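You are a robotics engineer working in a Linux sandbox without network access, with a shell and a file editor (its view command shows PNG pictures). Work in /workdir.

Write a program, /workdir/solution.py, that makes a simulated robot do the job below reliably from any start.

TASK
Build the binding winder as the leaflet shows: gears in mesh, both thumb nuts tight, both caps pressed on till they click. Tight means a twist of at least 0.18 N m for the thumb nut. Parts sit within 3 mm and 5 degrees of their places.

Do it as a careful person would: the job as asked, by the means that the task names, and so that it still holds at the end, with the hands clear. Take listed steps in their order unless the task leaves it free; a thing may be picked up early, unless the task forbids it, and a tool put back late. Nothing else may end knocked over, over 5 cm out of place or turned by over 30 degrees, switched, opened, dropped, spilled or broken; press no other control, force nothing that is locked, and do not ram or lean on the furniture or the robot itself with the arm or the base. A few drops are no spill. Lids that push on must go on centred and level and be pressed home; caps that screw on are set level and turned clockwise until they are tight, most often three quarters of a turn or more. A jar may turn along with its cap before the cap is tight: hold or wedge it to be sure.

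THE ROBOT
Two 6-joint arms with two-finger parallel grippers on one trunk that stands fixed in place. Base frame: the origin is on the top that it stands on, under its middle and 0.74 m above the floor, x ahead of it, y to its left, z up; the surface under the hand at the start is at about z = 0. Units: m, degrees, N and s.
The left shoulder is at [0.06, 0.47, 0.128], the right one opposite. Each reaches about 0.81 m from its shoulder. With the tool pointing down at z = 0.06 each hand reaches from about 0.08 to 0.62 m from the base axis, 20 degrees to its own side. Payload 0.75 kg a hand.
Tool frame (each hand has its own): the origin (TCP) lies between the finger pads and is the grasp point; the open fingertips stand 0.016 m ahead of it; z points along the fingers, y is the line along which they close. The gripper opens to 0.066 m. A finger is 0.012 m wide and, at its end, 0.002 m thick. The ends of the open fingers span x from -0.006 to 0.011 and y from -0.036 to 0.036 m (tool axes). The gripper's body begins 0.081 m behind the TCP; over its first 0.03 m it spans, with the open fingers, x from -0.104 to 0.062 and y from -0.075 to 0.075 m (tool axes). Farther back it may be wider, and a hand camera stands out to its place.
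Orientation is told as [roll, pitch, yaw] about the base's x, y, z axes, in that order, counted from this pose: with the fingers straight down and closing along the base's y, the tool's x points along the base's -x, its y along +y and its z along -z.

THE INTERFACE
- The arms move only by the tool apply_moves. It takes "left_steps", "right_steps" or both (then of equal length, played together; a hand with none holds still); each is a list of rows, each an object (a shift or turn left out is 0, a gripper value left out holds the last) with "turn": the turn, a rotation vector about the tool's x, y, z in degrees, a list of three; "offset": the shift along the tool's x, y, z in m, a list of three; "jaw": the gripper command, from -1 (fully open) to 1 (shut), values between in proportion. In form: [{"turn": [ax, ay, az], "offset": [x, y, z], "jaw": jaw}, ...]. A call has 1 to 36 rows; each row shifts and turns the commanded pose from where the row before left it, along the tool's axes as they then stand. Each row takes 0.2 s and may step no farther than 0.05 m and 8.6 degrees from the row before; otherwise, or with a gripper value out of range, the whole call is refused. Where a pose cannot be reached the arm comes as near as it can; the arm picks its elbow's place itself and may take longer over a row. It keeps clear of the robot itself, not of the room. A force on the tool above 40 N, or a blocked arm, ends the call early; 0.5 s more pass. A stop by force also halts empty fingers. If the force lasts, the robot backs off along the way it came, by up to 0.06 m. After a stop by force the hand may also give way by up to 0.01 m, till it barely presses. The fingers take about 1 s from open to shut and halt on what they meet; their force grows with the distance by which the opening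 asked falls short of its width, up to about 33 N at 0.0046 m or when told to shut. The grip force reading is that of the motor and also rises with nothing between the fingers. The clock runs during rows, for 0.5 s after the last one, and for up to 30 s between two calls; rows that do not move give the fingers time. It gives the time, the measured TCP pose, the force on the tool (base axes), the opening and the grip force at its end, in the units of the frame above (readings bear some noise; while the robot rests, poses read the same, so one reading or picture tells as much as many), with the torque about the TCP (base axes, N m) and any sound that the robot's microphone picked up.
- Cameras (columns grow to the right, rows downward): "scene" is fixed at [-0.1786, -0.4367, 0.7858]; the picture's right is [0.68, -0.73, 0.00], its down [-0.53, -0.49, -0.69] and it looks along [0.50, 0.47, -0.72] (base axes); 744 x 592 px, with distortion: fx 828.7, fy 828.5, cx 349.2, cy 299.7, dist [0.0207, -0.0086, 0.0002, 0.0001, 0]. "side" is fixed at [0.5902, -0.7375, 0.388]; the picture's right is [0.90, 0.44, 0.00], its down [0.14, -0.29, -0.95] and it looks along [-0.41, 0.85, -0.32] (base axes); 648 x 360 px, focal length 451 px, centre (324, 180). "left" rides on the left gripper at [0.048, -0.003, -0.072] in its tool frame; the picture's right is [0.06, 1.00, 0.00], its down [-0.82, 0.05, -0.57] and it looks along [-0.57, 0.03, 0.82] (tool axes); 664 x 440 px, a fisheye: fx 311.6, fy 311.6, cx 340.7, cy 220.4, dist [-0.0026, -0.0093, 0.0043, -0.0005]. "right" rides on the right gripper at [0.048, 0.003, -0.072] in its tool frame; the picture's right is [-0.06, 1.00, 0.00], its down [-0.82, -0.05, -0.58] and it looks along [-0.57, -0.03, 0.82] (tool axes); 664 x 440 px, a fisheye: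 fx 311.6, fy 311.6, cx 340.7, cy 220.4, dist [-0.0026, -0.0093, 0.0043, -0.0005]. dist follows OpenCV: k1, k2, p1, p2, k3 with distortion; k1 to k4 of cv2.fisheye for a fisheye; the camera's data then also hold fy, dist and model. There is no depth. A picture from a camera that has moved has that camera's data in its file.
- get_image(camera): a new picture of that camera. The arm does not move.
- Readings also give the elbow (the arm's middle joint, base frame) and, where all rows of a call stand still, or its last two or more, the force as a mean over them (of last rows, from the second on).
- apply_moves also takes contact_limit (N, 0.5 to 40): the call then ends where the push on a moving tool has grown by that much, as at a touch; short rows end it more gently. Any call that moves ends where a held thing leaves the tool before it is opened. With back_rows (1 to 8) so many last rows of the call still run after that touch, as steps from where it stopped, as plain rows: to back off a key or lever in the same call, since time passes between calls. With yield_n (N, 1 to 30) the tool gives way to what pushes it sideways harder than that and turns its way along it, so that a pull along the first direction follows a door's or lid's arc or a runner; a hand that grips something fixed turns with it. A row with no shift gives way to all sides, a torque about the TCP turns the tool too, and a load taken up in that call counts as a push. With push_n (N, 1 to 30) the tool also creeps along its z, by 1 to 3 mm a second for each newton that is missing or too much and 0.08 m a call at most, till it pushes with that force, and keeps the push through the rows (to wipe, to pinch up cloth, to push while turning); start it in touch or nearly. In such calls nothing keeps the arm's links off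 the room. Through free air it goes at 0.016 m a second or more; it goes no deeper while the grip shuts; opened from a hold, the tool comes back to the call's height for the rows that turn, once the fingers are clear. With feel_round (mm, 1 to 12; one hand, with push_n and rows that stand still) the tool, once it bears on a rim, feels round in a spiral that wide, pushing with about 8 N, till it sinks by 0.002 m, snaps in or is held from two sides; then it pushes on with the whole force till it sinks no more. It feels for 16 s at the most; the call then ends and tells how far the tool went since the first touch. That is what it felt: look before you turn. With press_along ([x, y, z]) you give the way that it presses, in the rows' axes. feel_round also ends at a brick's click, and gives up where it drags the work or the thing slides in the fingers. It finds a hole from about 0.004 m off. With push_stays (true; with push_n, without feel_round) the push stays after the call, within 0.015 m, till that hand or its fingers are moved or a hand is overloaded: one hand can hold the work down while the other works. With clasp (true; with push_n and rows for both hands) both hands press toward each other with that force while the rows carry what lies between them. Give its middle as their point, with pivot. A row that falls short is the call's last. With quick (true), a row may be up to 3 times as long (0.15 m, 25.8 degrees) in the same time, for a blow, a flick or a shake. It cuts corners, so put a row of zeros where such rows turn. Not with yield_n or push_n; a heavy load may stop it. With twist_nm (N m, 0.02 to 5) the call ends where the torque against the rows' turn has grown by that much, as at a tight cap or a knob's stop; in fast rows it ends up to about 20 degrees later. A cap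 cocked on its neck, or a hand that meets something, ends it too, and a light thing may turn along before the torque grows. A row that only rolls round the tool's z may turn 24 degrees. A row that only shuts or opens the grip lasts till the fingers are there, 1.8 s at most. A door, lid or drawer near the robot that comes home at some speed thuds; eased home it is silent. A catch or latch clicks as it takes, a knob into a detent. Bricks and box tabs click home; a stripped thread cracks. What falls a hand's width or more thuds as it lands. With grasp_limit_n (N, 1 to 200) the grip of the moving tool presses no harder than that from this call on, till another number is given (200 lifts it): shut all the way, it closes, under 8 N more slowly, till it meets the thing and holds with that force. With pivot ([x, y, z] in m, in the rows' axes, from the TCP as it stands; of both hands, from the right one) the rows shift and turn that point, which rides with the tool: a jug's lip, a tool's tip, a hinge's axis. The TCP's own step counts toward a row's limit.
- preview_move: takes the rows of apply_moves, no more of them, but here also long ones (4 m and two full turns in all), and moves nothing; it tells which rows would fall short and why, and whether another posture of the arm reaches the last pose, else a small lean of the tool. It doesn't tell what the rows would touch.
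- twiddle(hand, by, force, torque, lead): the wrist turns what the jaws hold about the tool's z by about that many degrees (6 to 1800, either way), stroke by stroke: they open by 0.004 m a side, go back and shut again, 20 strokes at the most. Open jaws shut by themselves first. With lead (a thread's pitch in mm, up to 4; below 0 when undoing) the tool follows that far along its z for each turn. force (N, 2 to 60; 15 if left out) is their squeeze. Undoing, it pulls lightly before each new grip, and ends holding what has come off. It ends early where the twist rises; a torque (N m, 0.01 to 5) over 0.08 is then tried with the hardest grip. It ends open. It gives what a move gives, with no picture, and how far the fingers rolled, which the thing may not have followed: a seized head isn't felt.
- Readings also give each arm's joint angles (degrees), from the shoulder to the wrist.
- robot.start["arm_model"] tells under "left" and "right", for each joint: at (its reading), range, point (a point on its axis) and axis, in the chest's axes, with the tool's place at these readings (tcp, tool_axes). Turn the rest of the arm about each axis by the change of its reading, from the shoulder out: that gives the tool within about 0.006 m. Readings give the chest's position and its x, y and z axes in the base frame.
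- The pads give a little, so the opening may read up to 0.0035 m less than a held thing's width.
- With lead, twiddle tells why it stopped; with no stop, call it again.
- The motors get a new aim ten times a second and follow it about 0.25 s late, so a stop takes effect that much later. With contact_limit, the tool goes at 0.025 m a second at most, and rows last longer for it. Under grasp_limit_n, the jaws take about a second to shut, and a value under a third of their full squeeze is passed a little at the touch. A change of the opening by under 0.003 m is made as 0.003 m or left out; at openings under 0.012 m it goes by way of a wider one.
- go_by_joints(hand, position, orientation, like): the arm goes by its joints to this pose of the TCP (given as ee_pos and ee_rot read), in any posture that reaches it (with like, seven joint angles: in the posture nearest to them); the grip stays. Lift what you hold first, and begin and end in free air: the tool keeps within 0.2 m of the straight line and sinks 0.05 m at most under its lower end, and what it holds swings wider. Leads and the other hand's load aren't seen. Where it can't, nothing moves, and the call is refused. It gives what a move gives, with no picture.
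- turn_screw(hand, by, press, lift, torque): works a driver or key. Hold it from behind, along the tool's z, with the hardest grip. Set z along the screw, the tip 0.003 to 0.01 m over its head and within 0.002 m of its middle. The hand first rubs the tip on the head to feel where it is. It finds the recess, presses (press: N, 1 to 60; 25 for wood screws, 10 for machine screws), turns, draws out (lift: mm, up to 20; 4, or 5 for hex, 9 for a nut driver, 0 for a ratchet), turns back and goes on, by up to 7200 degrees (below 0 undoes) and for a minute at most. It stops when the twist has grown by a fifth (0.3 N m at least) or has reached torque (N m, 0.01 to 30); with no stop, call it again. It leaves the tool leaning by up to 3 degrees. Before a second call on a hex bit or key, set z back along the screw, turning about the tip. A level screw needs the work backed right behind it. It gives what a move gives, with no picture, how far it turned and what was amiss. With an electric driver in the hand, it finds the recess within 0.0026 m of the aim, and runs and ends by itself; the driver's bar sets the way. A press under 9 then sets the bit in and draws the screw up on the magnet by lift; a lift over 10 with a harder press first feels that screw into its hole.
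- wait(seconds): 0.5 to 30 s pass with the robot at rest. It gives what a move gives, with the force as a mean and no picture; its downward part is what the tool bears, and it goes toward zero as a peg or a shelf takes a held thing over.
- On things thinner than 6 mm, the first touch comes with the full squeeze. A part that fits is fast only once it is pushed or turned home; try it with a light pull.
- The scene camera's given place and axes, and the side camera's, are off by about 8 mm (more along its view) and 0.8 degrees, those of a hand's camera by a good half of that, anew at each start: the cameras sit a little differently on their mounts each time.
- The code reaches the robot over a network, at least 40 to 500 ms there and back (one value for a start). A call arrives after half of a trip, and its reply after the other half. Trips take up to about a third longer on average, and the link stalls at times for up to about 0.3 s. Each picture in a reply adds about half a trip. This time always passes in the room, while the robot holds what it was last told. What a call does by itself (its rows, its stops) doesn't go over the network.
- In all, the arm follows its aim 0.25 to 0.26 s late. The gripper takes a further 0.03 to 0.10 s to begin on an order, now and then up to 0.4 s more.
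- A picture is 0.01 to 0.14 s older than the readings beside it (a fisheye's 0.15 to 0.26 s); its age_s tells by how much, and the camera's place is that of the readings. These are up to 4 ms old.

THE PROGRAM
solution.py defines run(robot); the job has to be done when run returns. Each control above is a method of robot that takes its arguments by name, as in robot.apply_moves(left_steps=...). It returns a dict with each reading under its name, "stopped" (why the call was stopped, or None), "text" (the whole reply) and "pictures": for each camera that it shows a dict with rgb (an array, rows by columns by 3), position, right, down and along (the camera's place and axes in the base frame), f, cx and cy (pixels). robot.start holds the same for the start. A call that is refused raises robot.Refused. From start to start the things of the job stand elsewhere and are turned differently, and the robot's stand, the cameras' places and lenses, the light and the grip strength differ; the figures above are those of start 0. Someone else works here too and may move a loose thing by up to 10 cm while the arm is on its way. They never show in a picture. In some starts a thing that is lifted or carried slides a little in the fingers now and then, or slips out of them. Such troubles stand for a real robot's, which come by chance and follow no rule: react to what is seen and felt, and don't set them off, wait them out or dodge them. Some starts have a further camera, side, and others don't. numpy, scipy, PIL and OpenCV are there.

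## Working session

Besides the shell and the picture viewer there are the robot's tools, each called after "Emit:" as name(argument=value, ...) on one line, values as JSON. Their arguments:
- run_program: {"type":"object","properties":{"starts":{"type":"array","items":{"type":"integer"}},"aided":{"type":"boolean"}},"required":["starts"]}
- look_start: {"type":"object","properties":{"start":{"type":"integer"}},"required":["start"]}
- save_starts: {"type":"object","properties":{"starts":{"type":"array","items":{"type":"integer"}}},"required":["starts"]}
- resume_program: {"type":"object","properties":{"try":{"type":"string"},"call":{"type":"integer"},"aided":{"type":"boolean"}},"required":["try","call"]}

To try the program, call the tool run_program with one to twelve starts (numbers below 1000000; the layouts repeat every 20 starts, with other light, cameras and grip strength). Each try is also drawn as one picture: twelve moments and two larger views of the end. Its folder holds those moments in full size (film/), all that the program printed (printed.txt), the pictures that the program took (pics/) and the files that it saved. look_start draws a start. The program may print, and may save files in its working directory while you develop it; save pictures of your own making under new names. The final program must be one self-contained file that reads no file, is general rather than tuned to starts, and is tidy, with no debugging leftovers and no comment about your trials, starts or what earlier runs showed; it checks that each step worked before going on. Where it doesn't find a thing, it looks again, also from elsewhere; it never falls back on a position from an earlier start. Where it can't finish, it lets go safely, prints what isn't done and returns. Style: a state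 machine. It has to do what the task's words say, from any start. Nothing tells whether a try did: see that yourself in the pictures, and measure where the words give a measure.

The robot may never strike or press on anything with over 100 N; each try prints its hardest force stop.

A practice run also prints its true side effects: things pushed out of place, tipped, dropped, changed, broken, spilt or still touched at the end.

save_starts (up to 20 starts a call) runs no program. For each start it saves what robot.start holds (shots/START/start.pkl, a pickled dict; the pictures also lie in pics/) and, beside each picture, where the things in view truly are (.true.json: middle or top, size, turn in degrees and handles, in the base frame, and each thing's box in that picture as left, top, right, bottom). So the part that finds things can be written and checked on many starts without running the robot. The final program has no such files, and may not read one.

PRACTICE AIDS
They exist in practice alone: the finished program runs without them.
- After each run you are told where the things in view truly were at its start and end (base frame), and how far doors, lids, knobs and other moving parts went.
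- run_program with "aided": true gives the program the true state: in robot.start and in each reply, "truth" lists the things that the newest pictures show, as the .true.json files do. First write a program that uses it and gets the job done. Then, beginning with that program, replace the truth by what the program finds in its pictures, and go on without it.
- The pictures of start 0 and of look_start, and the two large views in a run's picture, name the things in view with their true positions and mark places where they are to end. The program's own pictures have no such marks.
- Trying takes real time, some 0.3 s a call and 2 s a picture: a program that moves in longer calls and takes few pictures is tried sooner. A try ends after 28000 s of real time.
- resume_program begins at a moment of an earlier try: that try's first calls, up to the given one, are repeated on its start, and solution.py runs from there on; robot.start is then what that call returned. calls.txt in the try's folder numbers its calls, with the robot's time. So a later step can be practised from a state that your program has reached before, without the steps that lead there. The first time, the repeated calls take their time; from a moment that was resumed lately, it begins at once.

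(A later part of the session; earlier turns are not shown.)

```bash
cd /workdir && cat src/90_job.py src/80_skills.py
```

```text
# ---------------------------------------------------------------- the job

class Job:
    """A state machine: each state is a method that does its step and returns the next state."""
    VIEWPOINTS = {"left": ((0.28, 0.08, 0.19, 0, 0), (0.42, 0.2, 0.16, 10, 10), (0.40, 0.40, 0.16, -30, 15),
                           (0.22, 0.36, 0.15, 0, 35), (0.2, 0.16, 0.17, -20, 25)),
                  "right": ((0.28, -0.05, 0.19, 0, 0), (0.42, -0.1, 0.16, -10, 10), (0.42, -0.27, 0.16, 30, 15),
                            (0.22, -0.24, 0.15, 0, 30), (0.21, -0.04, 0.16, 20, 25))}
    PATIENCE = 8

    def __init__(self, robot):
        self.robot = robot
        self.parts = kit()
        self.worker = Worker(robot, self.parts)
        self.scene, self.finder, self.planner = self.worker.scene, self.worker.finder, self.worker.planner
        self.arm = self.worker.arms[0]
        self.part = self.move = None
        self.setbacks = self.misfits = 0

    def run(self):
        state = self.survey
        while state:
            say("==", state.__name__, self.part and self.part.name, self.arm.reply["clock"])
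            try:
                state = state()
            except (Trouble, self.robot.Refused, np.linalg.LinAlgError) as trouble:
                print(f"{state.__name__}: {trouble}")
                say("TROUBLE", trouble)
                self.setbacks += 1
                state = self.recover if self.setbacks <= self.PATIENCE else self.finish

    def viewpoints(self, turned=0):
        """Arms with poses from which their cameras cover the board and the table round it."""
        return [(arm, hand_at(x, y, z + abs(turned) / 2000, yaw + turned, lean)) for arm in self.worker.arms
                for x, y, z, yaw, lean in self.VIEWPOINTS[arm.side] if not arm.load]

    def views_from(self, viewpoints):
        for arm, tool in viewpoints:
            try:
                self.worker.travel(arm, tool, WIDE_OPEN)
            except Stopped:
                raise
            except Trouble as trouble:
                say("no view", trouble)
                continue
            self.arm = arm
            view = self.worker.look(arm)
            if view.oriented:
                yield view

    def survey(self):
        """Finds the board, the base and the parts, and calibrates both arms on the way."""
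        arms = self.worker.arms
        for arm in arms:
            arm.find_mount(self.robot.start["pictures"][arm.side])
        views = list(self.views_from(self.viewpoints(15 * self.setbacks * (-1) ** self.setbacks)))
        if min(len(arm.calibration.sightings) for arm in arms) < 3:
            raise Trouble("the board and the base were not seen well enough")
        self.scene.complete(arms, views)
        self.finder.vote(self.scene.base, views)
        for part in self.parts:
            self.finder.find(part, views)
        return self.choose

    def choose(self):
        """Takes up the next part in the leaflet's order, once all parts have been found."""
        self.setbacks = self.misfits = 0
        self.planner.shunned = []
        self.part = next((part for part in self.parts if part.pose is None), None)
        if self.part:
            return self.search
        plate, nuts = self.parts[3], [part for part in self.parts if isinstance(part, Nut)]
        if not plate.done:
            self.scene.sticks.put(plate.pose if self.scene.sticks.pose is None else self.scene.sticks.pose)
            places = sorted((nut.pose for nut in nuts), key=lambda T: (inv(self.scene.base.pose) @ T)[1, 3])
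            for nut, place in zip(nuts, places):
                nut.put(place)
        self.part = next((part for part in self.parts if not part.done), None)
        return self.prepare if self.part else self.finish

    def search(self):
        """Looks for the part, and for the base if that has gone, first near where they were."""
        part, held = self.part, self.part.carrier in self.worker.arms
        near = self.scene.base.pose if held or part.last_seen is None else part.last_seen
        if not held:
            part.forget()
        views = []
        for turned in (0, 40, -40):
            viewpoints = sorted(self.viewpoints(turned), key=lambda pair: norm((pair[1] - near)[:2, 3]) + 0.08 * (pair[0] is not self.arm))
            for view in self.views_from(viewpoints):
                views.append(view)
                if not held:
                    self.finder.find(part, views, 0.5 if turned else 0.6)
                if part.pose is not None and not self.scene.base_lost and (held or len(self.finder.showing(views, part.pose)) > 1):
                    return self.mount if held else self.check if part.over_seat(self.scene.base) else self.resume
        raise Trouble(f"the {'base' if self.scene.base_lost else part.name} was not found")

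    def resume(self):
        turn_has_come = all(part.done for part in self.parts[:self.parts.index(self.part)])
        return self.prepare if turn_has_come and all(part.pose is not None for part in self.parts) else self.choose

    def prepare(self):
        """A reel or a crank in the hand hides the square that it goes on, so the square is looked at first."""
        if isinstance(self.part, Reel):
            self.arm = self.worker.inspect(self.part.mate)
        return self.plan

    def plan(self):
        part = self.part
        move = self.move = self.planner.route(part)
        say(move.arm.side, move.to_seat, "lean", np.degrees(np.arccos(-move.grasp[2, 2])), "at", part.pose[:3, 3] / MM, tilt_of(part.pose) / DEG, "yaw", yaw_of(part.pose @ move.grasp @ pose(FINGERS_DOWN)) / DEG, yaw_of(move.goal @ move.grasp @ pose(FINGERS_DOWN)) / DEG)
        return self.pick

    def pick(self):
        self.arm, self.misfits = self.move.arm, 0
        self.planner.shunned.append((self.arm, self.part.pose @ self.move.grasp))
        self.worker.take(self.arm, self.part, self.move.grasp)
        self.planner.shunned.pop()
        return self.mount if self.move.to_seat else self.hand_over

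    def hand_over(self):
        """Leaves the part where it can be taken better."""
        arm, part = self.arm, self.part
        goals = self.move.goal @ spin(UP, span(90, 15) * DEG)
        goal = self.planner.best_goal(arm, part, inv(part.local), goals[np.argsort(np.abs(span(90, 15)))][:3])[0]
        self.worker.put_down(arm, self.planner.nearby_spot(arm) if goal is None else goal)
        return self.plan

    def put_aside(self):
        self.planner.shunned.append((self.arm, self.move.goal @ self.move.grasp))
        self.worker.put_down(self.arm, self.planner.nearby_spot(self.arm))
        return self.search

    def mount(self):
        self.arm = self.part.carrier
        self.misfits += 1
        self.worker.mount(self.arm)
        self.worker.let_go(self.arm, self.scene.base)
        return self.check

    def check(self):
        """Sees how the part sits on its pin."""
        part, base = self.part, self.scene.base
        if norm((self.arm.tool - part.pose)[:2, 3]) > 60 * MM:
            self.arm, tool = self.planner.from_above(part)
            self.worker.travel(self.arm, shift(UP * (part.height(base) + part.headroom())) @ tool)
        if not self.finder.follow_seated(part, self.worker.look(self.arm)):
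            raise Trouble(f"the {part.name} is not on its pin")
        height, tilt = part.height(base), tilt_of(part.pose)
        say("check", self.worker.seat_error(part), part.fastened)
        if height < 2.5 * MM and tilt < 3 * DEG and (part.fastened or not part.needs_fastening):
            part.put(base.pose @ upright(part.seat, yaw_of(inv(base.pose) @ part.pose)), base)
            part.done = True
            return self.choose
        if part.needs_fastening and height < part.gates[0] - 1.5 * MM:
            return self.fasten
        self.setbacks += 1
        return self.plan if self.setbacks <= self.PATIENCE else self.finish

    def fasten(self):
        self.setbacks += 1
        if self.setbacks > self.PATIENCE:
            return self.finish
        part = self.part
        part.fastened = False
        self.arm = (self.worker.tighten if isinstance(part, Nut) else self.worker.press)(part)
        if part.fastened:
            part.put(self.scene.base.pose @ shift(part.seat), self.scene.base)
        return self.check

    def recover(self):
        """Gets the hands clear of the work and goes on from how things stand."""
        for arm in self.worker.arms:
            self.worker.back_off(arm)
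        if not self.scene.mapped:
            return self.survey
        if self.part.carrier not in self.worker.arms or self.scene.base_lost:
            return self.search
        self.arm = self.part.carrier
        return self.mount if self.misfits < 2 and self.move.to_seat else self.put_aside

    def finish(self):
        """Puts down what is still held, takes the hands away and tells what is not done."""
        for arm in self.worker.arms:
            for step in (self.worker.back_off, self.put_away, self.worker.park):
                try:
                    step(arm)
                except (Trouble, self.robot.Refused) as trouble:
                    print(f"finish: {trouble}")
        left = [part.name for part in self.parts if not part.done]
        print("Not done: " + ", ".join(left) if left else "The winder is built.")

    def put_away(self, arm):
        if arm.load:
            self.worker.put_down(arm, self.planner.nearby_spot(arm))


def run(robot):
    Job(robot).run()


# ---------------------------------------------------------------- skills

def hand_at(x, y, z, yaw=0, lean=0):
    return upright((x, y, z), yaw * DEG) @ spin(Y, lean * DEG) @ pose(FINGERS_DOWN)


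class Worker:
    """Looks at, takes, carries and fits the parts with two arms, one at a time."""
    PARKING = {"left": hand_at(0.39, 0.36, 0.19, -15), "right": hand_at(0.39, -0.34, 0.19, 15)}
    STROKE = 160 * DEG
    SNUG, TIGHT = 0.15, (0.25,) * 3 + (0.23,) * 3 + (0.21,) * 3

    def __init__(self, robot, parts):
        self.parts = parts
        self.scene = Scene(parts)
        self.finder = Finder(self.scene)
        self.arms = [Arm(robot, side) for side in self.PARKING]
        self.planner = Planner(self.scene, self.arms)

    # ------------------------------------------------------------ getting about

    def look(self, arm):
        """Takes a picture, and brings the arm's calibration and the winder's pose up to date."""
        view = arm.picture()
        if self.scene.orient(arm, view) or len(arm.calibration.sightings) > 3:
            self.scene.track_base(view)
            for part in self.parts:
                if part.carrier is self.scene.base:
                    self.finder.follow_turn(part, view)
        return view

    def park(self, arm):
        goal = self.PARKING[arm.side]
        if norm((arm.tool - goal)[:3, 3]) > 50 * MM:
            arm.go(self.planner.way(arm, goal, arm.gap))

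    def make_room(self, arm):
        for other in self.arms:
            if other is not arm:
                self.park(other)

    def travel(self, arm, goal, gap=None):
        self.make_room(arm)
        arm.go(self.planner.way(arm, goal, max(gap or 0, arm.gap)), gap=gap)

    def rise(self, arm, height):
        """Goes straight up, as far as the arm can."""
        arm.move(arm.raised(arm.tool[None], arm.tool[2, 3] + height)[0], pace=10 * MM)

    def back_off(self, arm):
        """After a setback: forgets a load that is gone, opens fingers that grip something fixed, and gains height."""
        arm.pause()
        if arm.load and not arm.holds():
            arm.load.forget()
            arm.load = None
        if arm.holds() and not arm.load:
            arm.grip(arm.gap + 12 * MM)
        if self.scene.mapped and arm.tool[2, 3] < 0.14:
            self.rise(arm, 35 * MM)

    # ------------------------------------------------------------ taking and leaving

    def spot_again(self, arm, part, reach):
        view, was = self.look(arm), part.pose
        if not self.finder.follow(part, view, reach) or norm((part.pose - was)[:3, 3]) > 5 * MM:
            raise Trouble(f"the {part.name} is not where it was")

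    @staticmethod
    def close_on(arm, part):
        arm.grip(0)
        say("grip", arm.gap / MM) if arm.load or not isinstance(part, Nut) else 0
        if abs(arm.gap - part.width + MM) > 3.5 * MM:
            arm.grip(part.opening())
            raise Trouble(f"the fingers did not get the {part.name}")

    def take(self, arm, part, grasp):
        above = shift(UP * part.headroom()) @ grasp
        self.travel(arm, part.pose @ above, part.opening())
        self.spot_again(arm, part, 9 * MM)
        arm.go(np.vstack([arm.line(arm.tool, part.pose @ above, 5 * MM),
                          arm.line(part.pose @ above, part.pose @ grasp, 10 * MM)]))
        self.spot_again(arm, part, 3 * MM)
        arm.settle(part.pose @ grasp, sideways=1.3 * MM, upward=MM, twist=1.5 * DEG, run_up=0)
        in_hand = inv(arm.tool) @ part.pose
        self.close_on(arm, part)
        arm.load, part.carrier, part.local = part, arm, in_hand
        arm.move(shift(UP * 12 * MM) @ arm.tool, pace=5 * MM)
        self.finder.vote(part, [self.check_load(arm)])

    def check_load(self, arm):
        """Sees how the part lies in the fingers now."""
        part = arm.load
        if not arm.holds():
            raise Trouble(f"the {part.name} has slipped out of the {arm.side} hand")
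        view = self.look(arm)
        if not self.finder.follow_held(part, view):
            raise Trouble(f"the {part.name} has shifted in the {arm.side} hand")
        return view

    def let_go(self, arm, carrier=None):
        part, arm.load = arm.load, None
        part.put(part.pose, carrier)
        arm.relax()
        arm.grip(part.opening())
        self.rise(arm, part.headroom())

    def lower(self, arm, goal, most):
        """Lets the load down to a pose in stages, and bears on it with up to `most` newtons where it sticks."""
        part, force = arm.load, 0
        while force <= most and not arm.clicked:
            left = part.pose[2, 3] - goal[2, 3]
            if left < 0.6 * MM:
                break
            if force:
                arm.bear(part.local[:3, 3], force)
            else:
                arm.move(shift(UP * max(left - 7 * MM, 0)) @ goal @ inv(part.local), pace=3 * MM, free=False)
            say("  lower", left / MM, force, (part.pose - goal)[:3, 3] / MM, np.array(arm.reply[arm.side + "_wrist_force"]))
            force = 0 if part.pose[2, 3] - goal[2, 3] < left - 3 * MM else force + 4

    def put_down(self, arm, place):
        part = arm.load
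        self.travel(arm, shift(UP * 25 * MM) @ place @ inv(part.local))
        self.finder.follow_held(part, self.look(arm))
        self.lower(arm, shift(-UP * MM) @ place, 4)
        self.let_go(arm)
        part.put(upright((*part.pose[:2, 3], place[2, 3]), yaw_of(part.pose)))

    # ------------------------------------------------------------ fitting

    def inspect(self, gear):
        """Looks from close above at how a seated gear's square is turned."""
        arm, tool = self.planner.from_above(gear)
        self.travel(arm, shift(UP * gear.headroom()) @ tool, WIDE_OPEN)
        view = self.look(arm)
        self.finder.vote(gear, [view])
        shows = self.finder.follow_turn(gear, view)
        say("inspect", shows, yaw_of(gear.pose) / DEG)
        return arm

    def above_seat(self, part, height, offset=np.eye(4)):
        return shift(UP * height) @ part.nearest_seat(self.scene.base) @ offset

    def aim_at_pin(self, arm, gate, offset):
        """Holds the part just above the tip of its pin."""
        part = arm.load
        arm.move(self.above_seat(part, gate + 4 * MM) @ inv(part.local), pace=4 * MM)
        self.check_load(arm)
        if self.scene.base_lost:
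            raise Trouble("the base is not where it was")
        foot = part.local[:3, 3]
        goal = shift(-3 * MM * arm.sinking_way(foot)) @ self.above_seat(part, gate, offset)
        arm.settle(goal @ inv(part.local), foot, sideways=part.aim, twist=part.twist)
        say("aimed", self.seat_error(part))

    def aim_at_teeth(self, arm, gate, offset):
        """Turns a gear on its axle, just above its mate's teeth."""
        part = arm.load
        self.lower(arm, self.above_seat(part, gate + 5 * MM), 4)
        arm.move(self.above_seat(part, gate + 3 * MM, offset) @ inv(part.local), pace=2 * MM, free=False)
        say("meshing", self.seat_error(part))

    def slips_over(self, arm, gate, offset):
        """Sinks the part and, unless it has strayed, leans on it lightly; tells whether it has gone past the gate."""
        part, base = arm.load, self.scene.base
        foot = part.local[:3, 3]

        def past():
            return arm.clicked or part.height(base) < gate - 2.4 * MM
        arm.sink(foot, part.height(base) - gate + 3 * MM, free=False)
        for force in (3, 6):
            astray = norm((part.pose - self.above_seat(part, gate, offset))[:2, 3]) > 1.1 * MM
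            if past() or astray and part.height(base) > gate - 0.8 * MM:
                break
            say("  bear", self.seat_error(part)[3:])
            arm.bear(foot, force)
        say("gate", gate / MM, self.seat_error(part), "PASS" if past() and part.over_seat(base) else "MISS")
        return past() and part.over_seat(base)

    def mount(self, arm):
        """Brings the load to its seat, or as far down as it goes without being screwed."""
        part, base = arm.load, self.scene.base
        seat = self.planner.best_goal(arm, part, inv(part.local), part.seats(base))[0]
        if seat is None:
            raise Trouble(f"the {part.name} cannot be fitted with this grasp")
        self.travel(arm, shift(UP * (part.gates[0] + 18 * MM)) @ seat @ inv(part.local))
        view = self.check_load(arm)
        if part.mate:
            self.finder.vote(part.mate, [view])
        arm.clicked = False
        for number, gate in enumerate(part.gates):
            for offset in part.offsets(number):
                (self.aim_at_teeth if number else self.aim_at_pin)(arm, gate, offset)
                if self.slips_over(arm, gate, offset):
                    break
            else:
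                raise Trouble(f"the {part.name} does not slip onto its place")
        self.lower(arm, self.above_seat(part, part.rest), part.push)
        say("seated", self.seat_error(part), arm.clicked)
        if isinstance(part, Crank):
            self.point_crank(arm)
        part.fastened = arm.clicked and isinstance(part, Cap)
        if not part.fastened:
            arm.relax()
            self.finder.follow_held(part, self.look(arm))
            if not part.over_seat(base) or part.height(base) > max(part.rest, 0) + 3.5 * MM:
                raise Trouble(f"the {part.name} does not go down")

    def point_crank(self, arm):
        """Turns the seated crank, and the gears with it, to point as in the leaflet."""
        crank = arm.load
        off = wrap(crank.heading - yaw_of(inv(self.scene.base.pose) @ crank.pose))
        if abs(off) > 2 * DEG and crank.height(self.scene.base) < 3 * MM:
            arm.move(crank.pose @ spin(UP, off) @ inv(crank.local), free=False)
            crank.mate.put(crank.mate.pose @ spin(UP, off), self.scene.base)

    def seat_error(self, part): return nudge_of(inv(part.nearest_seat(self.scene.base)) @ part.pose) / spreads(1, 1)  # say(

    # ------------------------------------------------------------ fastening

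    def grip_nut(self, arm, nut):
        """Takes a nut on its stud at a height that suits all of its travel, and keeps a light load on it."""
        self.look(arm)
        if self.scene.base_lost:
            raise Trouble("the base is not where it was")
        place = apply(self.scene.base.pose, nut.seat + UP * (nut.rest + 2 * MM))
        tool = upright(place, yaw_of(arm.tool @ pose(FINGERS_DOWN))) @ pose(FINGERS_DOWN) @ shift(-nut.pinch)
        arm.settle(tool, nut.pinch, sideways=0.8 * MM, upward=MM, twist=5 * DEG)
        self.close_on(arm, nut)
        arm.bear(nut.pinch, 4)

    def tighten(self, nut):
        """Runs a nut down in quick strokes until it is snug, then turns it slowly until it has twice borne a twist that
        makes it tight."""
        arm, tool = self.planner.from_above(nut)
        self.travel(arm, shift(UP * (nut.rest + 30 * MM)) @ tool, nut.opening())
        snug, twists, proofs = False, list(self.TIGHT), 0
        for _ in range(20):
            arm.roll((-25 * DEG if snug else -self.STROKE) - arm.rolled, 23 * DEG)
            self.grip_nut(arm, nut)
            begun = arm.q[5]  # say(
            if snug:
                twist = twists.pop(0)
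                stopped = arm.roll(50 * DEG, 1.5 * DEG, twist_nm=twist)
                say("slow", (arm.q[5] - begun) / DEG, arm.twist * 100, arm.gap / MM, stopped)
                if stopped:
                    arm.roll(5 * DEG, DEG)
                    say("final", (arm.q[5] - begun) / DEG, arm.twist * 100)
                proofs += stopped + (arm.twist > twist)
                nut.fastened, snug = proofs > 1, proofs or len(twists) % 3
            else:
                snug = arm.roll(self.STROKE - arm.rolled, 15 * DEG, twist_nm=self.SNUG)
                say("stroke", (arm.q[5] - begun) / DEG, arm.twist * 100, arm.gap / MM, snug, (apply(arm.tool, nut.pinch) - apply(self.scene.base.pose, nut.seat)) / MM)
            arm.grip(nut.opening())
            if nut.fastened or not twists:
                break
        self.rise(arm, nut.headroom())
        return arm

    def press(self, cap):
        """Pushes a cap that sits on its peg home with the shut fingers."""
        arm, tool = self.planner.from_above(cap)
        top = cap.height(self.scene.base) + cap.solid.height - cap.tips
        self.travel(arm, shift(UP * (top + 20 * MM)) @ tool, 0)
        arm.settle(shift(UP * (top + 3 * MM)) @ tool, sideways=MM, twist=5 * DEG)
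        arm.clicked = False
        arm.sink(FINGERTIP, 4 * MM, free=False)
        for force in range(4, cap.push + 1, 4):
            if not arm.clicked:
                arm.bear(FINGERTIP, force)
        cap.fastened = arm.clicked
        self.rise(arm, 45 * MM)
        return arm
```

```bash
cd /workdir && cat src/10_geometry.py src/20_shapes.py src/30_view.py
```

```text
import itertools
import typing

import cv2
import numpy as np
from scipy.spatial.transform import Rotation

MM = 0.001
DEG = np.pi / 180
X, Y, UP = np.eye(3)
FINGERS_DOWN = np.diag([-1.0, 1.0, -1.0])


class Trouble(Exception):
    """A step did not work; the job looks at the state of things and goes on from there."""


class Stopped(Trouble):
    """The robot ended a move early."""


# ---------------------------------------------------------------- geometry
# Poses are 4 x 4 matrices. Most of these helpers also take stacks of them.

def pose(rot=np.eye(3), pos=(0, 0, 0)):
    T = np.zeros(np.broadcast_shapes(np.shape(rot)[:-2], np.shape(pos)[:-1]) + (4, 4))
    T[..., :3, :3], T[..., :3, 3], T[..., 3, 3] = rot, pos, 1.0
    return T


def shift(pos):
    return pose(pos=pos)


def inv(T):
    back = np.swapaxes(T[..., :3, :3], -1, -2)
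    return pose(back, -(back @ T[..., :3, 3:])[..., 0])


def apply(T, points):
    """Moves a set of points by a pose, or by each pose of a stack."""
    offset = T[..., None, :3, 3] if np.ndim(points) > 1 else T[..., :3, 3]
    return np.asarray(points) @ np.swapaxes(T[..., :3, :3], -1, -2) + offset


def turn(vector):
    vector = np.asarray(vector, float)
    angle = norm(vector)[..., None, None] + 1e-12
    skew = np.cross(np.eye(3), vector[..., None, :]) / angle
    return np.eye(3) + np.sin(angle) * skew + (1 - np.cos(angle)) * skew @ skew


def turn_of(rot):
    return Rotation.from_matrix(rot.reshape(-1, 3, 3)).as_rotvec().reshape(rot.shape[:-1])


def spin(axis, angle):
    return pose(turn(np.asarray(angle)[..., None] * axis))


def nudge(x):
    """The pose of a six-vector: a rotation vector, then a shift."""
    return pose(turn(x[..., :3]), x[..., 3:6])


def nudge_of(T):
    return np.concatenate([turn_of(T[..., :3, :3]), T[..., :3, 3]], -1)


def adjoint(T):
    """Carries a small six-vector from the frame T into the frame that T is given in."""
    rot = T[:3, :3]
    return np.block([[rot, 0 * rot], [np.cross(np.eye(3), T[:3, 3]) @ rot, rot]])


def between(A, B, share):
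    """Poses on the straight way from A to B."""
    share = np.asarray(share)[..., None]
    return pose(A[:3, :3] @ turn(share * turn_of(A[:3, :3].T @ B[:3, :3])), A[:3, 3] + share * (B - A)[:3, 3])


def eased(steps):
    """Shares of a way that start and end slowly and never rise by more than one step."""
    count = int(np.ceil(1.7 * steps + 1e-6))
    share = np.arange(1, count + 1) / count
    return share - 0.7 * np.sin(2 * np.pi * share) / (2 * np.pi)


def upright(pos=(0, 0, 0), yaw=0.0):
    return shift(pos) @ spin(UP, yaw)


def frame(axes, pos):
    """The pose whose axes come nearest to three rounded ones."""
    u, _, v = np.linalg.svd(np.transpose(axes))
    return pose(u @ v, pos)


def yaw_of(T):
    return np.arctan2(T[..., 1, 0] - T[..., 0, 1], T[..., 0, 0] + T[..., 1, 1])


def tilt_of(T):
    return np.arccos(np.clip(T[..., 2, 2], -1, 1))


def wrap(angle, period=2 * np.pi):
    return (angle + period / 2) % period - period / 2


def norm(v):
    return np.sqrt(dot(v, v))


def unit(v):
    return v / (norm(v)[..., None] + 1e-12)


def dot(a, b):
    return np.einsum("...i,...i", a, b)


def angle_about(axis, a, b):
    """The turn about an axis that takes a towards b."""
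    return np.arctan2(dot(axis, np.cross(a, b)), dot(a, b) - dot(a, axis) * dot(b, axis))


def lattice(*axes):
    return np.array(list(itertools.product(*axes)), float)


def span(half, step):
    """Evenly spaced values from -half to half, with zero among them."""
    count = int(half / step + 1e-9)
    return step * np.arange(-count, count + 1)


def circle(radius, count=16):
    return apply(spin(UP, np.arange(count) * 2 * np.pi / count), X * radius)


def ramp(value, zero, one):
    return np.clip((value - zero) / (one - zero), 0, 1)


def spreads(angles, shifts):
    """A six-vector of degrees and mm."""
    return np.r_[np.broadcast_to(angles, 3) * DEG, np.broadcast_to(shifts, 3) * MM]


def stiffness(angles, shifts):
    """The information matrix of a pose known to so many degrees and mm."""
    return np.diag(spreads(angles, shifts) ** -2.0)



def say(*words): pass
# ---------------------------------------------------------------- shapes
# A thing is a stack of upright prisms. Their dimensions are given in mm.

class Prism:
    """An outline drawn up from z0 to z1, with rims rounded by `fillet`."""

    def __init__(self, z0, z1, at=(0, 0), fillet=0.0, hole=False, rims="tbs"):
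        self.z0, self.z1, self.fillet = z0 * MM, z1 * MM, fillet * MM
        self.at = np.array([at[0], at[1], 0.0]) * MM
        self.hole = hole
        self.rims = "t" if hole and rims else rims

    def trace(self, starts, ends, counts):
        """Samples the straight sides of an anticlockwise outline."""
        points, normals = [], []
        for a, b, n in zip(starts, ends, counts):
            points.append(a + (b - a) * (np.arange(n)[:, None] + 0.5) / n)
            normals.append(np.tile(unit(np.array([b[1] - a[1], a[0] - b[0]])), (n, 1)))
        self.points = np.pad(np.vstack(points), ((0, 0), (0, 1))) + self.at
        self.normals = np.pad(np.vstack(normals), ((0, 0), (0, 1)))

    def upright_edges(self, eye):
        return np.zeros((0, 3)), np.zeros((0, 3))

    def inside(self, xy, slack):
        return self.outside(xy) < -slack

    def distance(self, points):
        aside = self.outside((points - self.at)[..., :2])
        above = np.maximum(points[..., 2] - self.z1, self.z0 - points[..., 2])
        return np.hypot(np.maximum(aside, 0), np.maximum(above, 0)) + np.minimum(np.maximum(aside, above), 0)

    def edges(self, eye):
        """Points on the edges that face the eye: place, tangent, way out, and whether on the outline."""
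        out = []
        side = -self.normals if self.hole else self.normals
        along = np.cross(UP, side)
        for rim, z, way in (("t", self.z1, 1.0), ("b", self.z0, -1.0)):
            if rim not in self.rims and rim.upper() not in self.rims:
                continue
            core = self.points - self.fillet * side + UP * (z - way * self.fillet)
            faces = dot(side, eye - core) > 0
            grazing = unit(np.cross(along, eye - core))
            grazing *= np.sign(dot(grazing, side + way * UP))[:, None]
            outline = ~faces if rim == "t" else faces
            bulge = np.where(outline[:, None], grazing, (side + UP) * np.sqrt(0.5))
            keep = outline | (rim == "t" and rim in self.rims)
            way_out = np.where(outline[:, None], grazing, side - UP)
            out.append((core + self.fillet * bulge, along, way_out, outline, keep))
        if "s" in self.rims:
            feet, way_out = self.upright_edges(eye)
            n = 6
            heights = np.linspace(self.z0 + self.fillet, self.z1 - self.fillet, n + 2)[1:-1]
            points = (feet[:, None] + heights[:, None] * UP).reshape(-1, 3)
            yes = np.ones(len(points), bool)
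            out.append((points, np.tile(UP, (len(points), 1)), np.repeat(way_out, n, 0), yes, yes))
        return out

    def crossed(self, points, eye):
        """Which of the points have this prism between them and the eye."""
        rise = eye[2] - points[:, 2]
        rise = np.where(np.abs(rise) < 1e-6, 1e-6, rise)
        slack = 0.25 * MM + 0.3 * self.fillet
        a = np.clip((self.z0 + slack - points[:, 2]) / rise, 0, 1)
        b = np.clip((self.z1 - slack - points[:, 2]) / rise, 0, 1)
        step = (eye - points)[:, :2]
        start = (points - self.at)[:, :2]
        nearest = -dot(start, step) / (dot(step, step) + 1e-12)
        low, high = np.minimum(a, b), np.maximum(a, b)
        gap = norm(start + np.clip(nearest, low, high)[:, None] * step)
        hit = (high > low) & (gap < self.reach - slack)
        if not isinstance(self, Disc) and hit.any():
            share = low[hit, None] + (high - low)[hit, None] * np.linspace(0, 1, 9)
            hit[hit] = self.inside(start[hit, None] + share[..., None] * step[hit, None], slack).any(1)
        return hit


class Disc(Prism):
    def __init__(self, diameter, z0, z1, count=None, **kw):
        super().__init__(z0, z1, **kw)
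        self.reach = diameter * MM / 2
        angles = np.linspace(0, 2 * np.pi, count or int(np.clip(2 * diameter, 16, 72)), endpoint=False)
        self.normals = np.c_[np.cos(angles), np.sin(angles), 0 * angles]
        self.points = self.at + self.reach * self.normals

    def outside(self, xy):
        return norm(xy) - self.reach

    def upright_edges(self, eye):
        away = (eye - self.at)[:2]
        spread = np.arccos(min(1.0, self.reach / (norm(away) + 1e-9)))
        angles = np.arctan2(away[1], away[0]) + np.array([-spread, spread])
        way_out = np.c_[np.cos(angles), np.sin(angles), 0 * angles]
        return self.at + self.reach * way_out, way_out


class Block(Prism):
    def __init__(self, length, width, z0, z1, counts=None, **kw):
        super().__init__(z0, z1, **kw)
        self.half = np.array([length, width]) * MM / 2
        self.reach = norm(self.half)
        self.corners = np.array([[-1, -1], [1, -1], [1, 1], [-1, 1]]) * self.half
        counts = counts or [int(np.clip(size / 2, 5, 70)) for size in (length, width)]
        self.trace(self.corners, np.roll(self.corners, -1, 0), list(counts) * 2)

    def outside(self, xy):
        beyond = np.abs(xy) - self.half
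        return norm(np.maximum(beyond, 0)) + np.minimum(beyond.max(-1), 0)

    def upright_edges(self, eye):
        feet = np.pad(self.corners, ((0, 0), (0, 1)))
        way_out = unit(np.cross(UP, eye - self.at - feet))
        return feet + self.at, way_out * np.sign(dot(way_out, feet))[:, None]


class Teeth(Prism):
    """A toothed wheel; `flank` holds radius and half width at a tooth's root, middle and tip."""

    def __init__(self, number, flank, z0, z1, **kw):
        super().__init__(z0, z1, **kw)
        self.pitch = 2 * np.pi / number
        self.flank = np.reshape(flank, (3, 2)) * MM
        self.reach = self.flank[2, 0]
        tooth = np.vstack([self.flank * (1, -1), self.flank[::-1]])
        corners = np.vstack([tooth @ turn(UP * self.pitch * k)[:2, :2].T for k in range(number)])
        self.trace(corners, np.roll(corners, -1, 0), [1] * len(corners))

    def outside(self, xy):
        return norm(xy) - self.reach

    def inside(self, xy, slack):
        angle, radius = wrap(np.arctan2(xy[..., 1], xy[..., 0]), self.pitch), norm(xy)
        width = np.interp(radius * np.cos(angle), *self.flank.T, left=1.0, right=0.0)
        return radius * np.abs(np.sin(angle)) < width - slack


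class Edges:
    """Points on edges with their tangents, outward ways, kinds and weights."""
    STEP, LINE, DARK = 0, 1, 2

    def __init__(self, points, along, out, kind=0, weight=1.0):
        self.points, self.along, self.out = points, along, out
        self.kind = np.broadcast_to(kind, len(points))
        self.weight = np.broadcast_to(weight, len(points))

    def __len__(self):
        return len(self.points)

    def __getitem__(self, keep):
        return Edges(self.points[keep], self.along[keep], self.out[keep], self.kind[keep], self.weight[keep])

    def moved(self, T):
        rot = T[:3, :3].T
        return Edges(apply(T, self.points), self.along @ rot, self.out @ rot, self.kind, self.weight)

    @staticmethod
    def join(groups):
        return Edges(*(np.concatenate([getattr(g, name) for g in groups])
                       for name in ("points", "along", "out", "kind", "weight")))


class Solid:
    def __init__(self, *prisms):
        self.prisms = prisms
        self.height = max(p.z1 for p in prisms)
        self.reach = max(norm(p.at) + p.reach for p in prisms)

    def distance(self, points):
        return np.min([prism.distance(points) for prism in self.prisms if not prism.hole], 0)

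    def hides(self, points, eye):
        hidden = np.zeros(len(points), bool)
        for prism in self.prisms:
            if not prism.hole:
                hidden |= prism.crossed(points, eye)
        return hidden

    def all_edges(self, eye):
        parts = [part for prism in self.prisms for part in prism.edges(eye)]
        points, along, out, outline, keep = (np.concatenate(column) for column in zip(*parts))
        return Edges(points, along, out, Edges.STEP, np.where(outline, 1.0, 0.6)), keep

    def edges(self, eye):
        edges, keep = self.all_edges(eye)
        edges = edges[keep]
        return edges[~self.hides(edges.points, eye)]


# ---------------------------------------------------------------- pictures

class View:
    """One picture with its lens and with the camera's pose in the base frame."""

    def __init__(self, picture):
        self.rgb = cv2.GaussianBlur(np.asarray(picture["rgb"], np.float32), (0, 0), 0.6)
        self.focal = np.array([picture["f"], picture.get("fy", picture["f"])])
        self.centre = np.array([picture["cx"], picture["cy"]])
        self.fisheye = picture.get("model") == "fisheye"
        self.dist = np.asarray(picture.get("dist", np.zeros(5)), float)
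        self.pose = frame([picture["right"], picture["down"], picture["along"]], picture["position"])
        rows, columns = np.indices(self.rgb.shape[:2])
        self.clear = np.zeros(self.rgb.shape[:2], bool)
        self.clear[3:-3, 3:-3] = True
        if self.fisheye:
            self.clear &= np.hypot(columns - self.centre[0], rows - self.centre[1]) < 1.05 * self.focal[0]
        self.free = self.clear.copy()
        self.oriented = False
        self.cast = np.ones(3, np.float32)
        self.cache = {}

    def stretch(self, angle):
        k, a = self.dist, angle * angle
        return 1 + a * (k[0] + a * (k[1] + a * (k[2] + a * k[3])))

    def project(self, points):
        """Pixels of points that are given in the camera's frame."""
        xy, z = points[..., :2], points[..., 2]
        if self.fisheye:
            radius = norm(xy) + 1e-12
            angle = np.minimum(np.arctan2(radius, z), 1.6)
            return self.centre + self.focal * xy * (angle * self.stretch(angle) / radius)[..., None]
        xy = xy / np.maximum(z, 1e-3)[..., None]
        square = np.minimum(dot(xy, xy), 1.0)[..., None]
        return self.centre + self.focal * xy * (1 + square * (self.dist[0] + square * self.dist[1]))

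    def pixels(self, points):
        """Pixels of points that are given in the base frame."""
        return self.project(apply(inv(self.pose), points))

    def rays(self, pixels):
        """Lines of sight in the camera's frame."""
        xy = (np.asarray(pixels, float) - self.centre) / self.focal
        bent = norm(xy) + 1e-12
        angle = bent
        for _ in range(4):
            angle = bent / (self.stretch(angle) if self.fisheye else
                            1 + angle ** 2 * (self.dist[0] + angle ** 2 * self.dist[1]))
        angle = angle if self.fisheye else np.arctan(angle)
        return np.concatenate([xy * (np.sin(angle) / bent)[..., None], np.cos(angle)[..., None]], -1)

    def on_level(self, pixels, z):
        """Where the lines of sight meet the level z."""
        rays = self.rays(pixels) @ self.pose[:3, :3].T
        return self.pose[:3, 3] + rays * ((z - self.pose[2, 3]) / np.minimum(rays[..., 2], -1e-3))[..., None]

    @staticmethod
    def sample(image, pixels):
        flat = np.float32(pixels).reshape(-1, 2)
        padded = np.pad(flat, ((0, -len(flat) % 256 + 256), (0, 0))).reshape(-1, 256, 2)
        values = cv2.remap(image, padded, None, cv2.INTER_LINEAR, borderMode=cv2.BORDER_REPLICATE)
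        return values.reshape((-1,) + image.shape[2:])[:len(flat)].reshape(pixels.shape[:-1] + image.shape[2:])

    @staticmethod
    def within(mask, pixels):
        column = np.clip(np.rint(pixels[..., 0]), 0, mask.shape[1] - 1).astype(int)
        row = np.clip(np.rint(pixels[..., 1]), 0, mask.shape[0] - 1).astype(int)
        return mask[row, column]

    def trace(self, edges):
        """Pixels and outward unit normals of edges that are given in the camera's frame."""
        pixels = self.project(edges.points)
        along = unit(self.project(edges.points + 1e-4 * edges.along) - pixels)
        normals = along[..., ::-1] * (1, -1)
        flip = dot(normals, self.project(edges.points + 1e-4 * edges.out) - pixels) < 0
        return pixels, np.where(flip[..., None], -normals, normals)

    def slopes(self, blur):
        """The colours' slopes along columns and rows, scaled so that a step gives its height."""
        if blur not in self.cache:
            smooth = cv2.GaussianBlur(np.log(self.rgb + 25), (0, 0), blur) * (0.3 * blur)
            self.cache[blur] = [cv2.Sobel(smooth, -1, 1, 0), cv2.Sobel(smooth, -1, 0, 1)]
        return self.cache[blur]

    def edginess(self):
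        if "edges" not in self.cache:
            across, down = self.slopes(1)
            self.cache["edges"] = cv2.GaussianBlur(np.tanh(np.hypot(norm(across), norm(down)) / 0.25), (0, 0), 1.0)
        return self.cache["edges"]

    def paint(self, name):
        """How much each pixel looks like a paint, from 0 to 1."""
        if name not in self.cache:
            red, green, blue = np.moveaxis(self.rgb / self.cast + 8, 2, 0)
            light = green / np.percentile(green[self.free], 70)
            tint = np.maximum(np.abs(np.log(red / green)), np.abs(np.log(blue / green)))
            tests = {"red": (ramp(red / green, 1.4, 1.7), ramp(blue / green, 0.6, 0.8)),
                     "yellow": (ramp(blue / green, 0.68, 0.5), ramp(red / green, 1.65, 1.45)),
                     "green": (ramp(green / red, 1.15, 1.35), ramp(green / blue, 1.0, 1.15)),
                     "black": (ramp(light, 0.75, 0.55), ramp(tint, 0.45, 0.3)),
                     "white": (ramp(light, 0.5, 0.7), ramp(tint, 0.33, 0.2))}[name]
            self.cache[name] = np.float32(np.minimum(*tests))
        return self.cache[name]

    def match(self, edges, poses, blur):
        """Scores a model's edges at each of many poses, all near the first, in the camera's frame."""
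        normals = self.trace(edges.moved(poses[0]))[1]
        pixels = self.project(apply(poses, edges.points))
        across, down = (self.sample(slope, pixels) for slope in self.slopes(blur))
        step = across * normals[:, :1] + down * normals[:, 1:]
        askew = norm(across * normals[:, 1:] - down * normals[:, :1])
        height = np.where(edges.kind == Edges.DARK, step.mean(2) * 1.7, norm(step)) - askew
        seen = self.within(self.free, pixels) * edges.weight
        return (np.tanh(height / 0.4) * seen).sum(1) / (seen.sum(1) + 0.15 * len(edges) + 1e-9)

    def probe(self, pixels, normals, kind, reach):
        """Looks across each edge; gives the offsets and merits of the best few marks on that line."""
        step = 0.5 if reach <= 8 else 1.0
        offsets = np.arange(-reach - 4 * step, reach + 4.1 * step, step)
        line = pixels[:, None] + offsets[:, None] * normals[:, None]
        aside = (normals[:, ::-1] * (1, -1))[:, None]
        profile = sum(self.sample(self.rgb, line + k * aside) for k in (-1, 0, 1)) / 3 + 25
        profile /= profile.mean((1, 2), keepdims=True)
        slope = (profile[:, 4:-2] - profile[:, 2:-4]) / (2 * step)
        grey = profile.mean(2)
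        dip = np.minimum(grey[:, :-6], grey[:, 6:]) * 0.5 + (grey[:, :-6] + grey[:, 6:]) * 0.25 - grey[:, 3:-3]
        strength = np.choose(kind[:, None], [norm(slope) / 0.06, dip / 0.012, slope.mean(2) / 0.04])
        left, middle, right = strength[:, :-2], strength[:, 1:-1], strength[:, 2:]
        peak = np.where((middle > left) & (middle >= right) & (middle > 0.25), middle, 0.0)
        peak[(kind[:, None] == Edges.LINE) & (peak > 12)] = 0.0
        best = np.argsort(-peak, 1)[:, :4]
        left, middle, right, peak = (np.take_along_axis(a, best, 1) for a in (left, middle, right, peak))
        fine = 0.5 * (left - right) / np.minimum(left + right - 2 * middle, -1e-9)
        return offsets[4:-4][best] + step * np.clip(fine, -1, 1), peak ** 2 / (1 + peak ** 2) * (1 + peak) ** 0.25


class Fit:
    """A pose found by laying a model's edges on the pictures' edges."""

    def __init__(self, sights, start, prior, reaches=(8, 4, 2), centre=None):
        """`sights` pairs each view with the camera's pose and with a function that gives the model's edges for
        an eye. The pose is drawn towards `centre` as hard as the information matrix `prior` says."""
        self.pose = start
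        centre = start if centre is None else centre
        for reach in reaches:
            marks = [self.collect(view, camera, source, reach) for view, camera, source in sights]
            for scale in np.geomspace(0.7 * reach, max(0.25 * reach, 0.6), 5):
                self.information, push = prior.copy(), prior @ nudge_of(inv(self.pose) @ centre)
                for mark in marks:
                    slope, miss, weight = self.compare(*mark, scale)[:3]
                    weight = weight / max(0.8, 0.5 * scale) ** 2
                    self.information += (slope * weight[:, None]).T @ slope
                    push += slope.T @ (weight * miss)
                self.pose = self.pose @ nudge(np.linalg.solve(self.information, push))
        _, self.miss, _, self.merit = map(np.concatenate, zip(*(self.compare(*mark, 0.8) for mark in marks)))
        self.edges = Edges.join([mark[2] for mark in marks])
        self.hits = (np.abs(self.miss) < 1.0) & (self.merit > 0.15)
        self.count = len(self.hits)
        self.share = self.hits.sum() / max(self.count, 1)

    def collect(self, view, camera, source, reach):
        relative = inv(camera) @ self.pose
        edges = source(inv(relative)[:3, 3])
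        pixels, normals = view.trace(edges.moved(relative))
        washed_out = (edges.kind == Edges.LINE) & (view.sample(view.rgb, pixels).min(-1) > 249)
        keep = view.within(view.free, pixels) & ~washed_out
        edges, pixels, normals = edges[keep], pixels[keep], normals[keep]
        offsets, merits = view.probe(pixels, normals, edges.kind, reach)
        return view, camera, edges, normals, dot(pixels, normals)[:, None] + offsets, merits

    def compare(self, view, camera, edges, normals, marks, merits, scale):
        relative = inv(camera) @ self.pose
        points = apply(relative, edges.points)
        place = dot(view.project(points), normals)
        misses = marks - place[:, None]
        best = np.argmax(merits / (1 + (misses / scale) ** 2), 1)[:, None]
        miss, merit = (np.take_along_axis(a, best, 1)[:, 0] for a in (misses, merits))
        weight = edges.weight * np.minimum(merit, 1.0) / (1 + (miss / scale) ** 2) ** 2
        shift = np.stack([dot(view.project(points + 1e-5 * axis), normals) - place
                          for axis in relative[:3, :3].T], 1) / 1e-5
        return np.c_[np.cross(edges.points, shift), shift], miss, weight, merit
```

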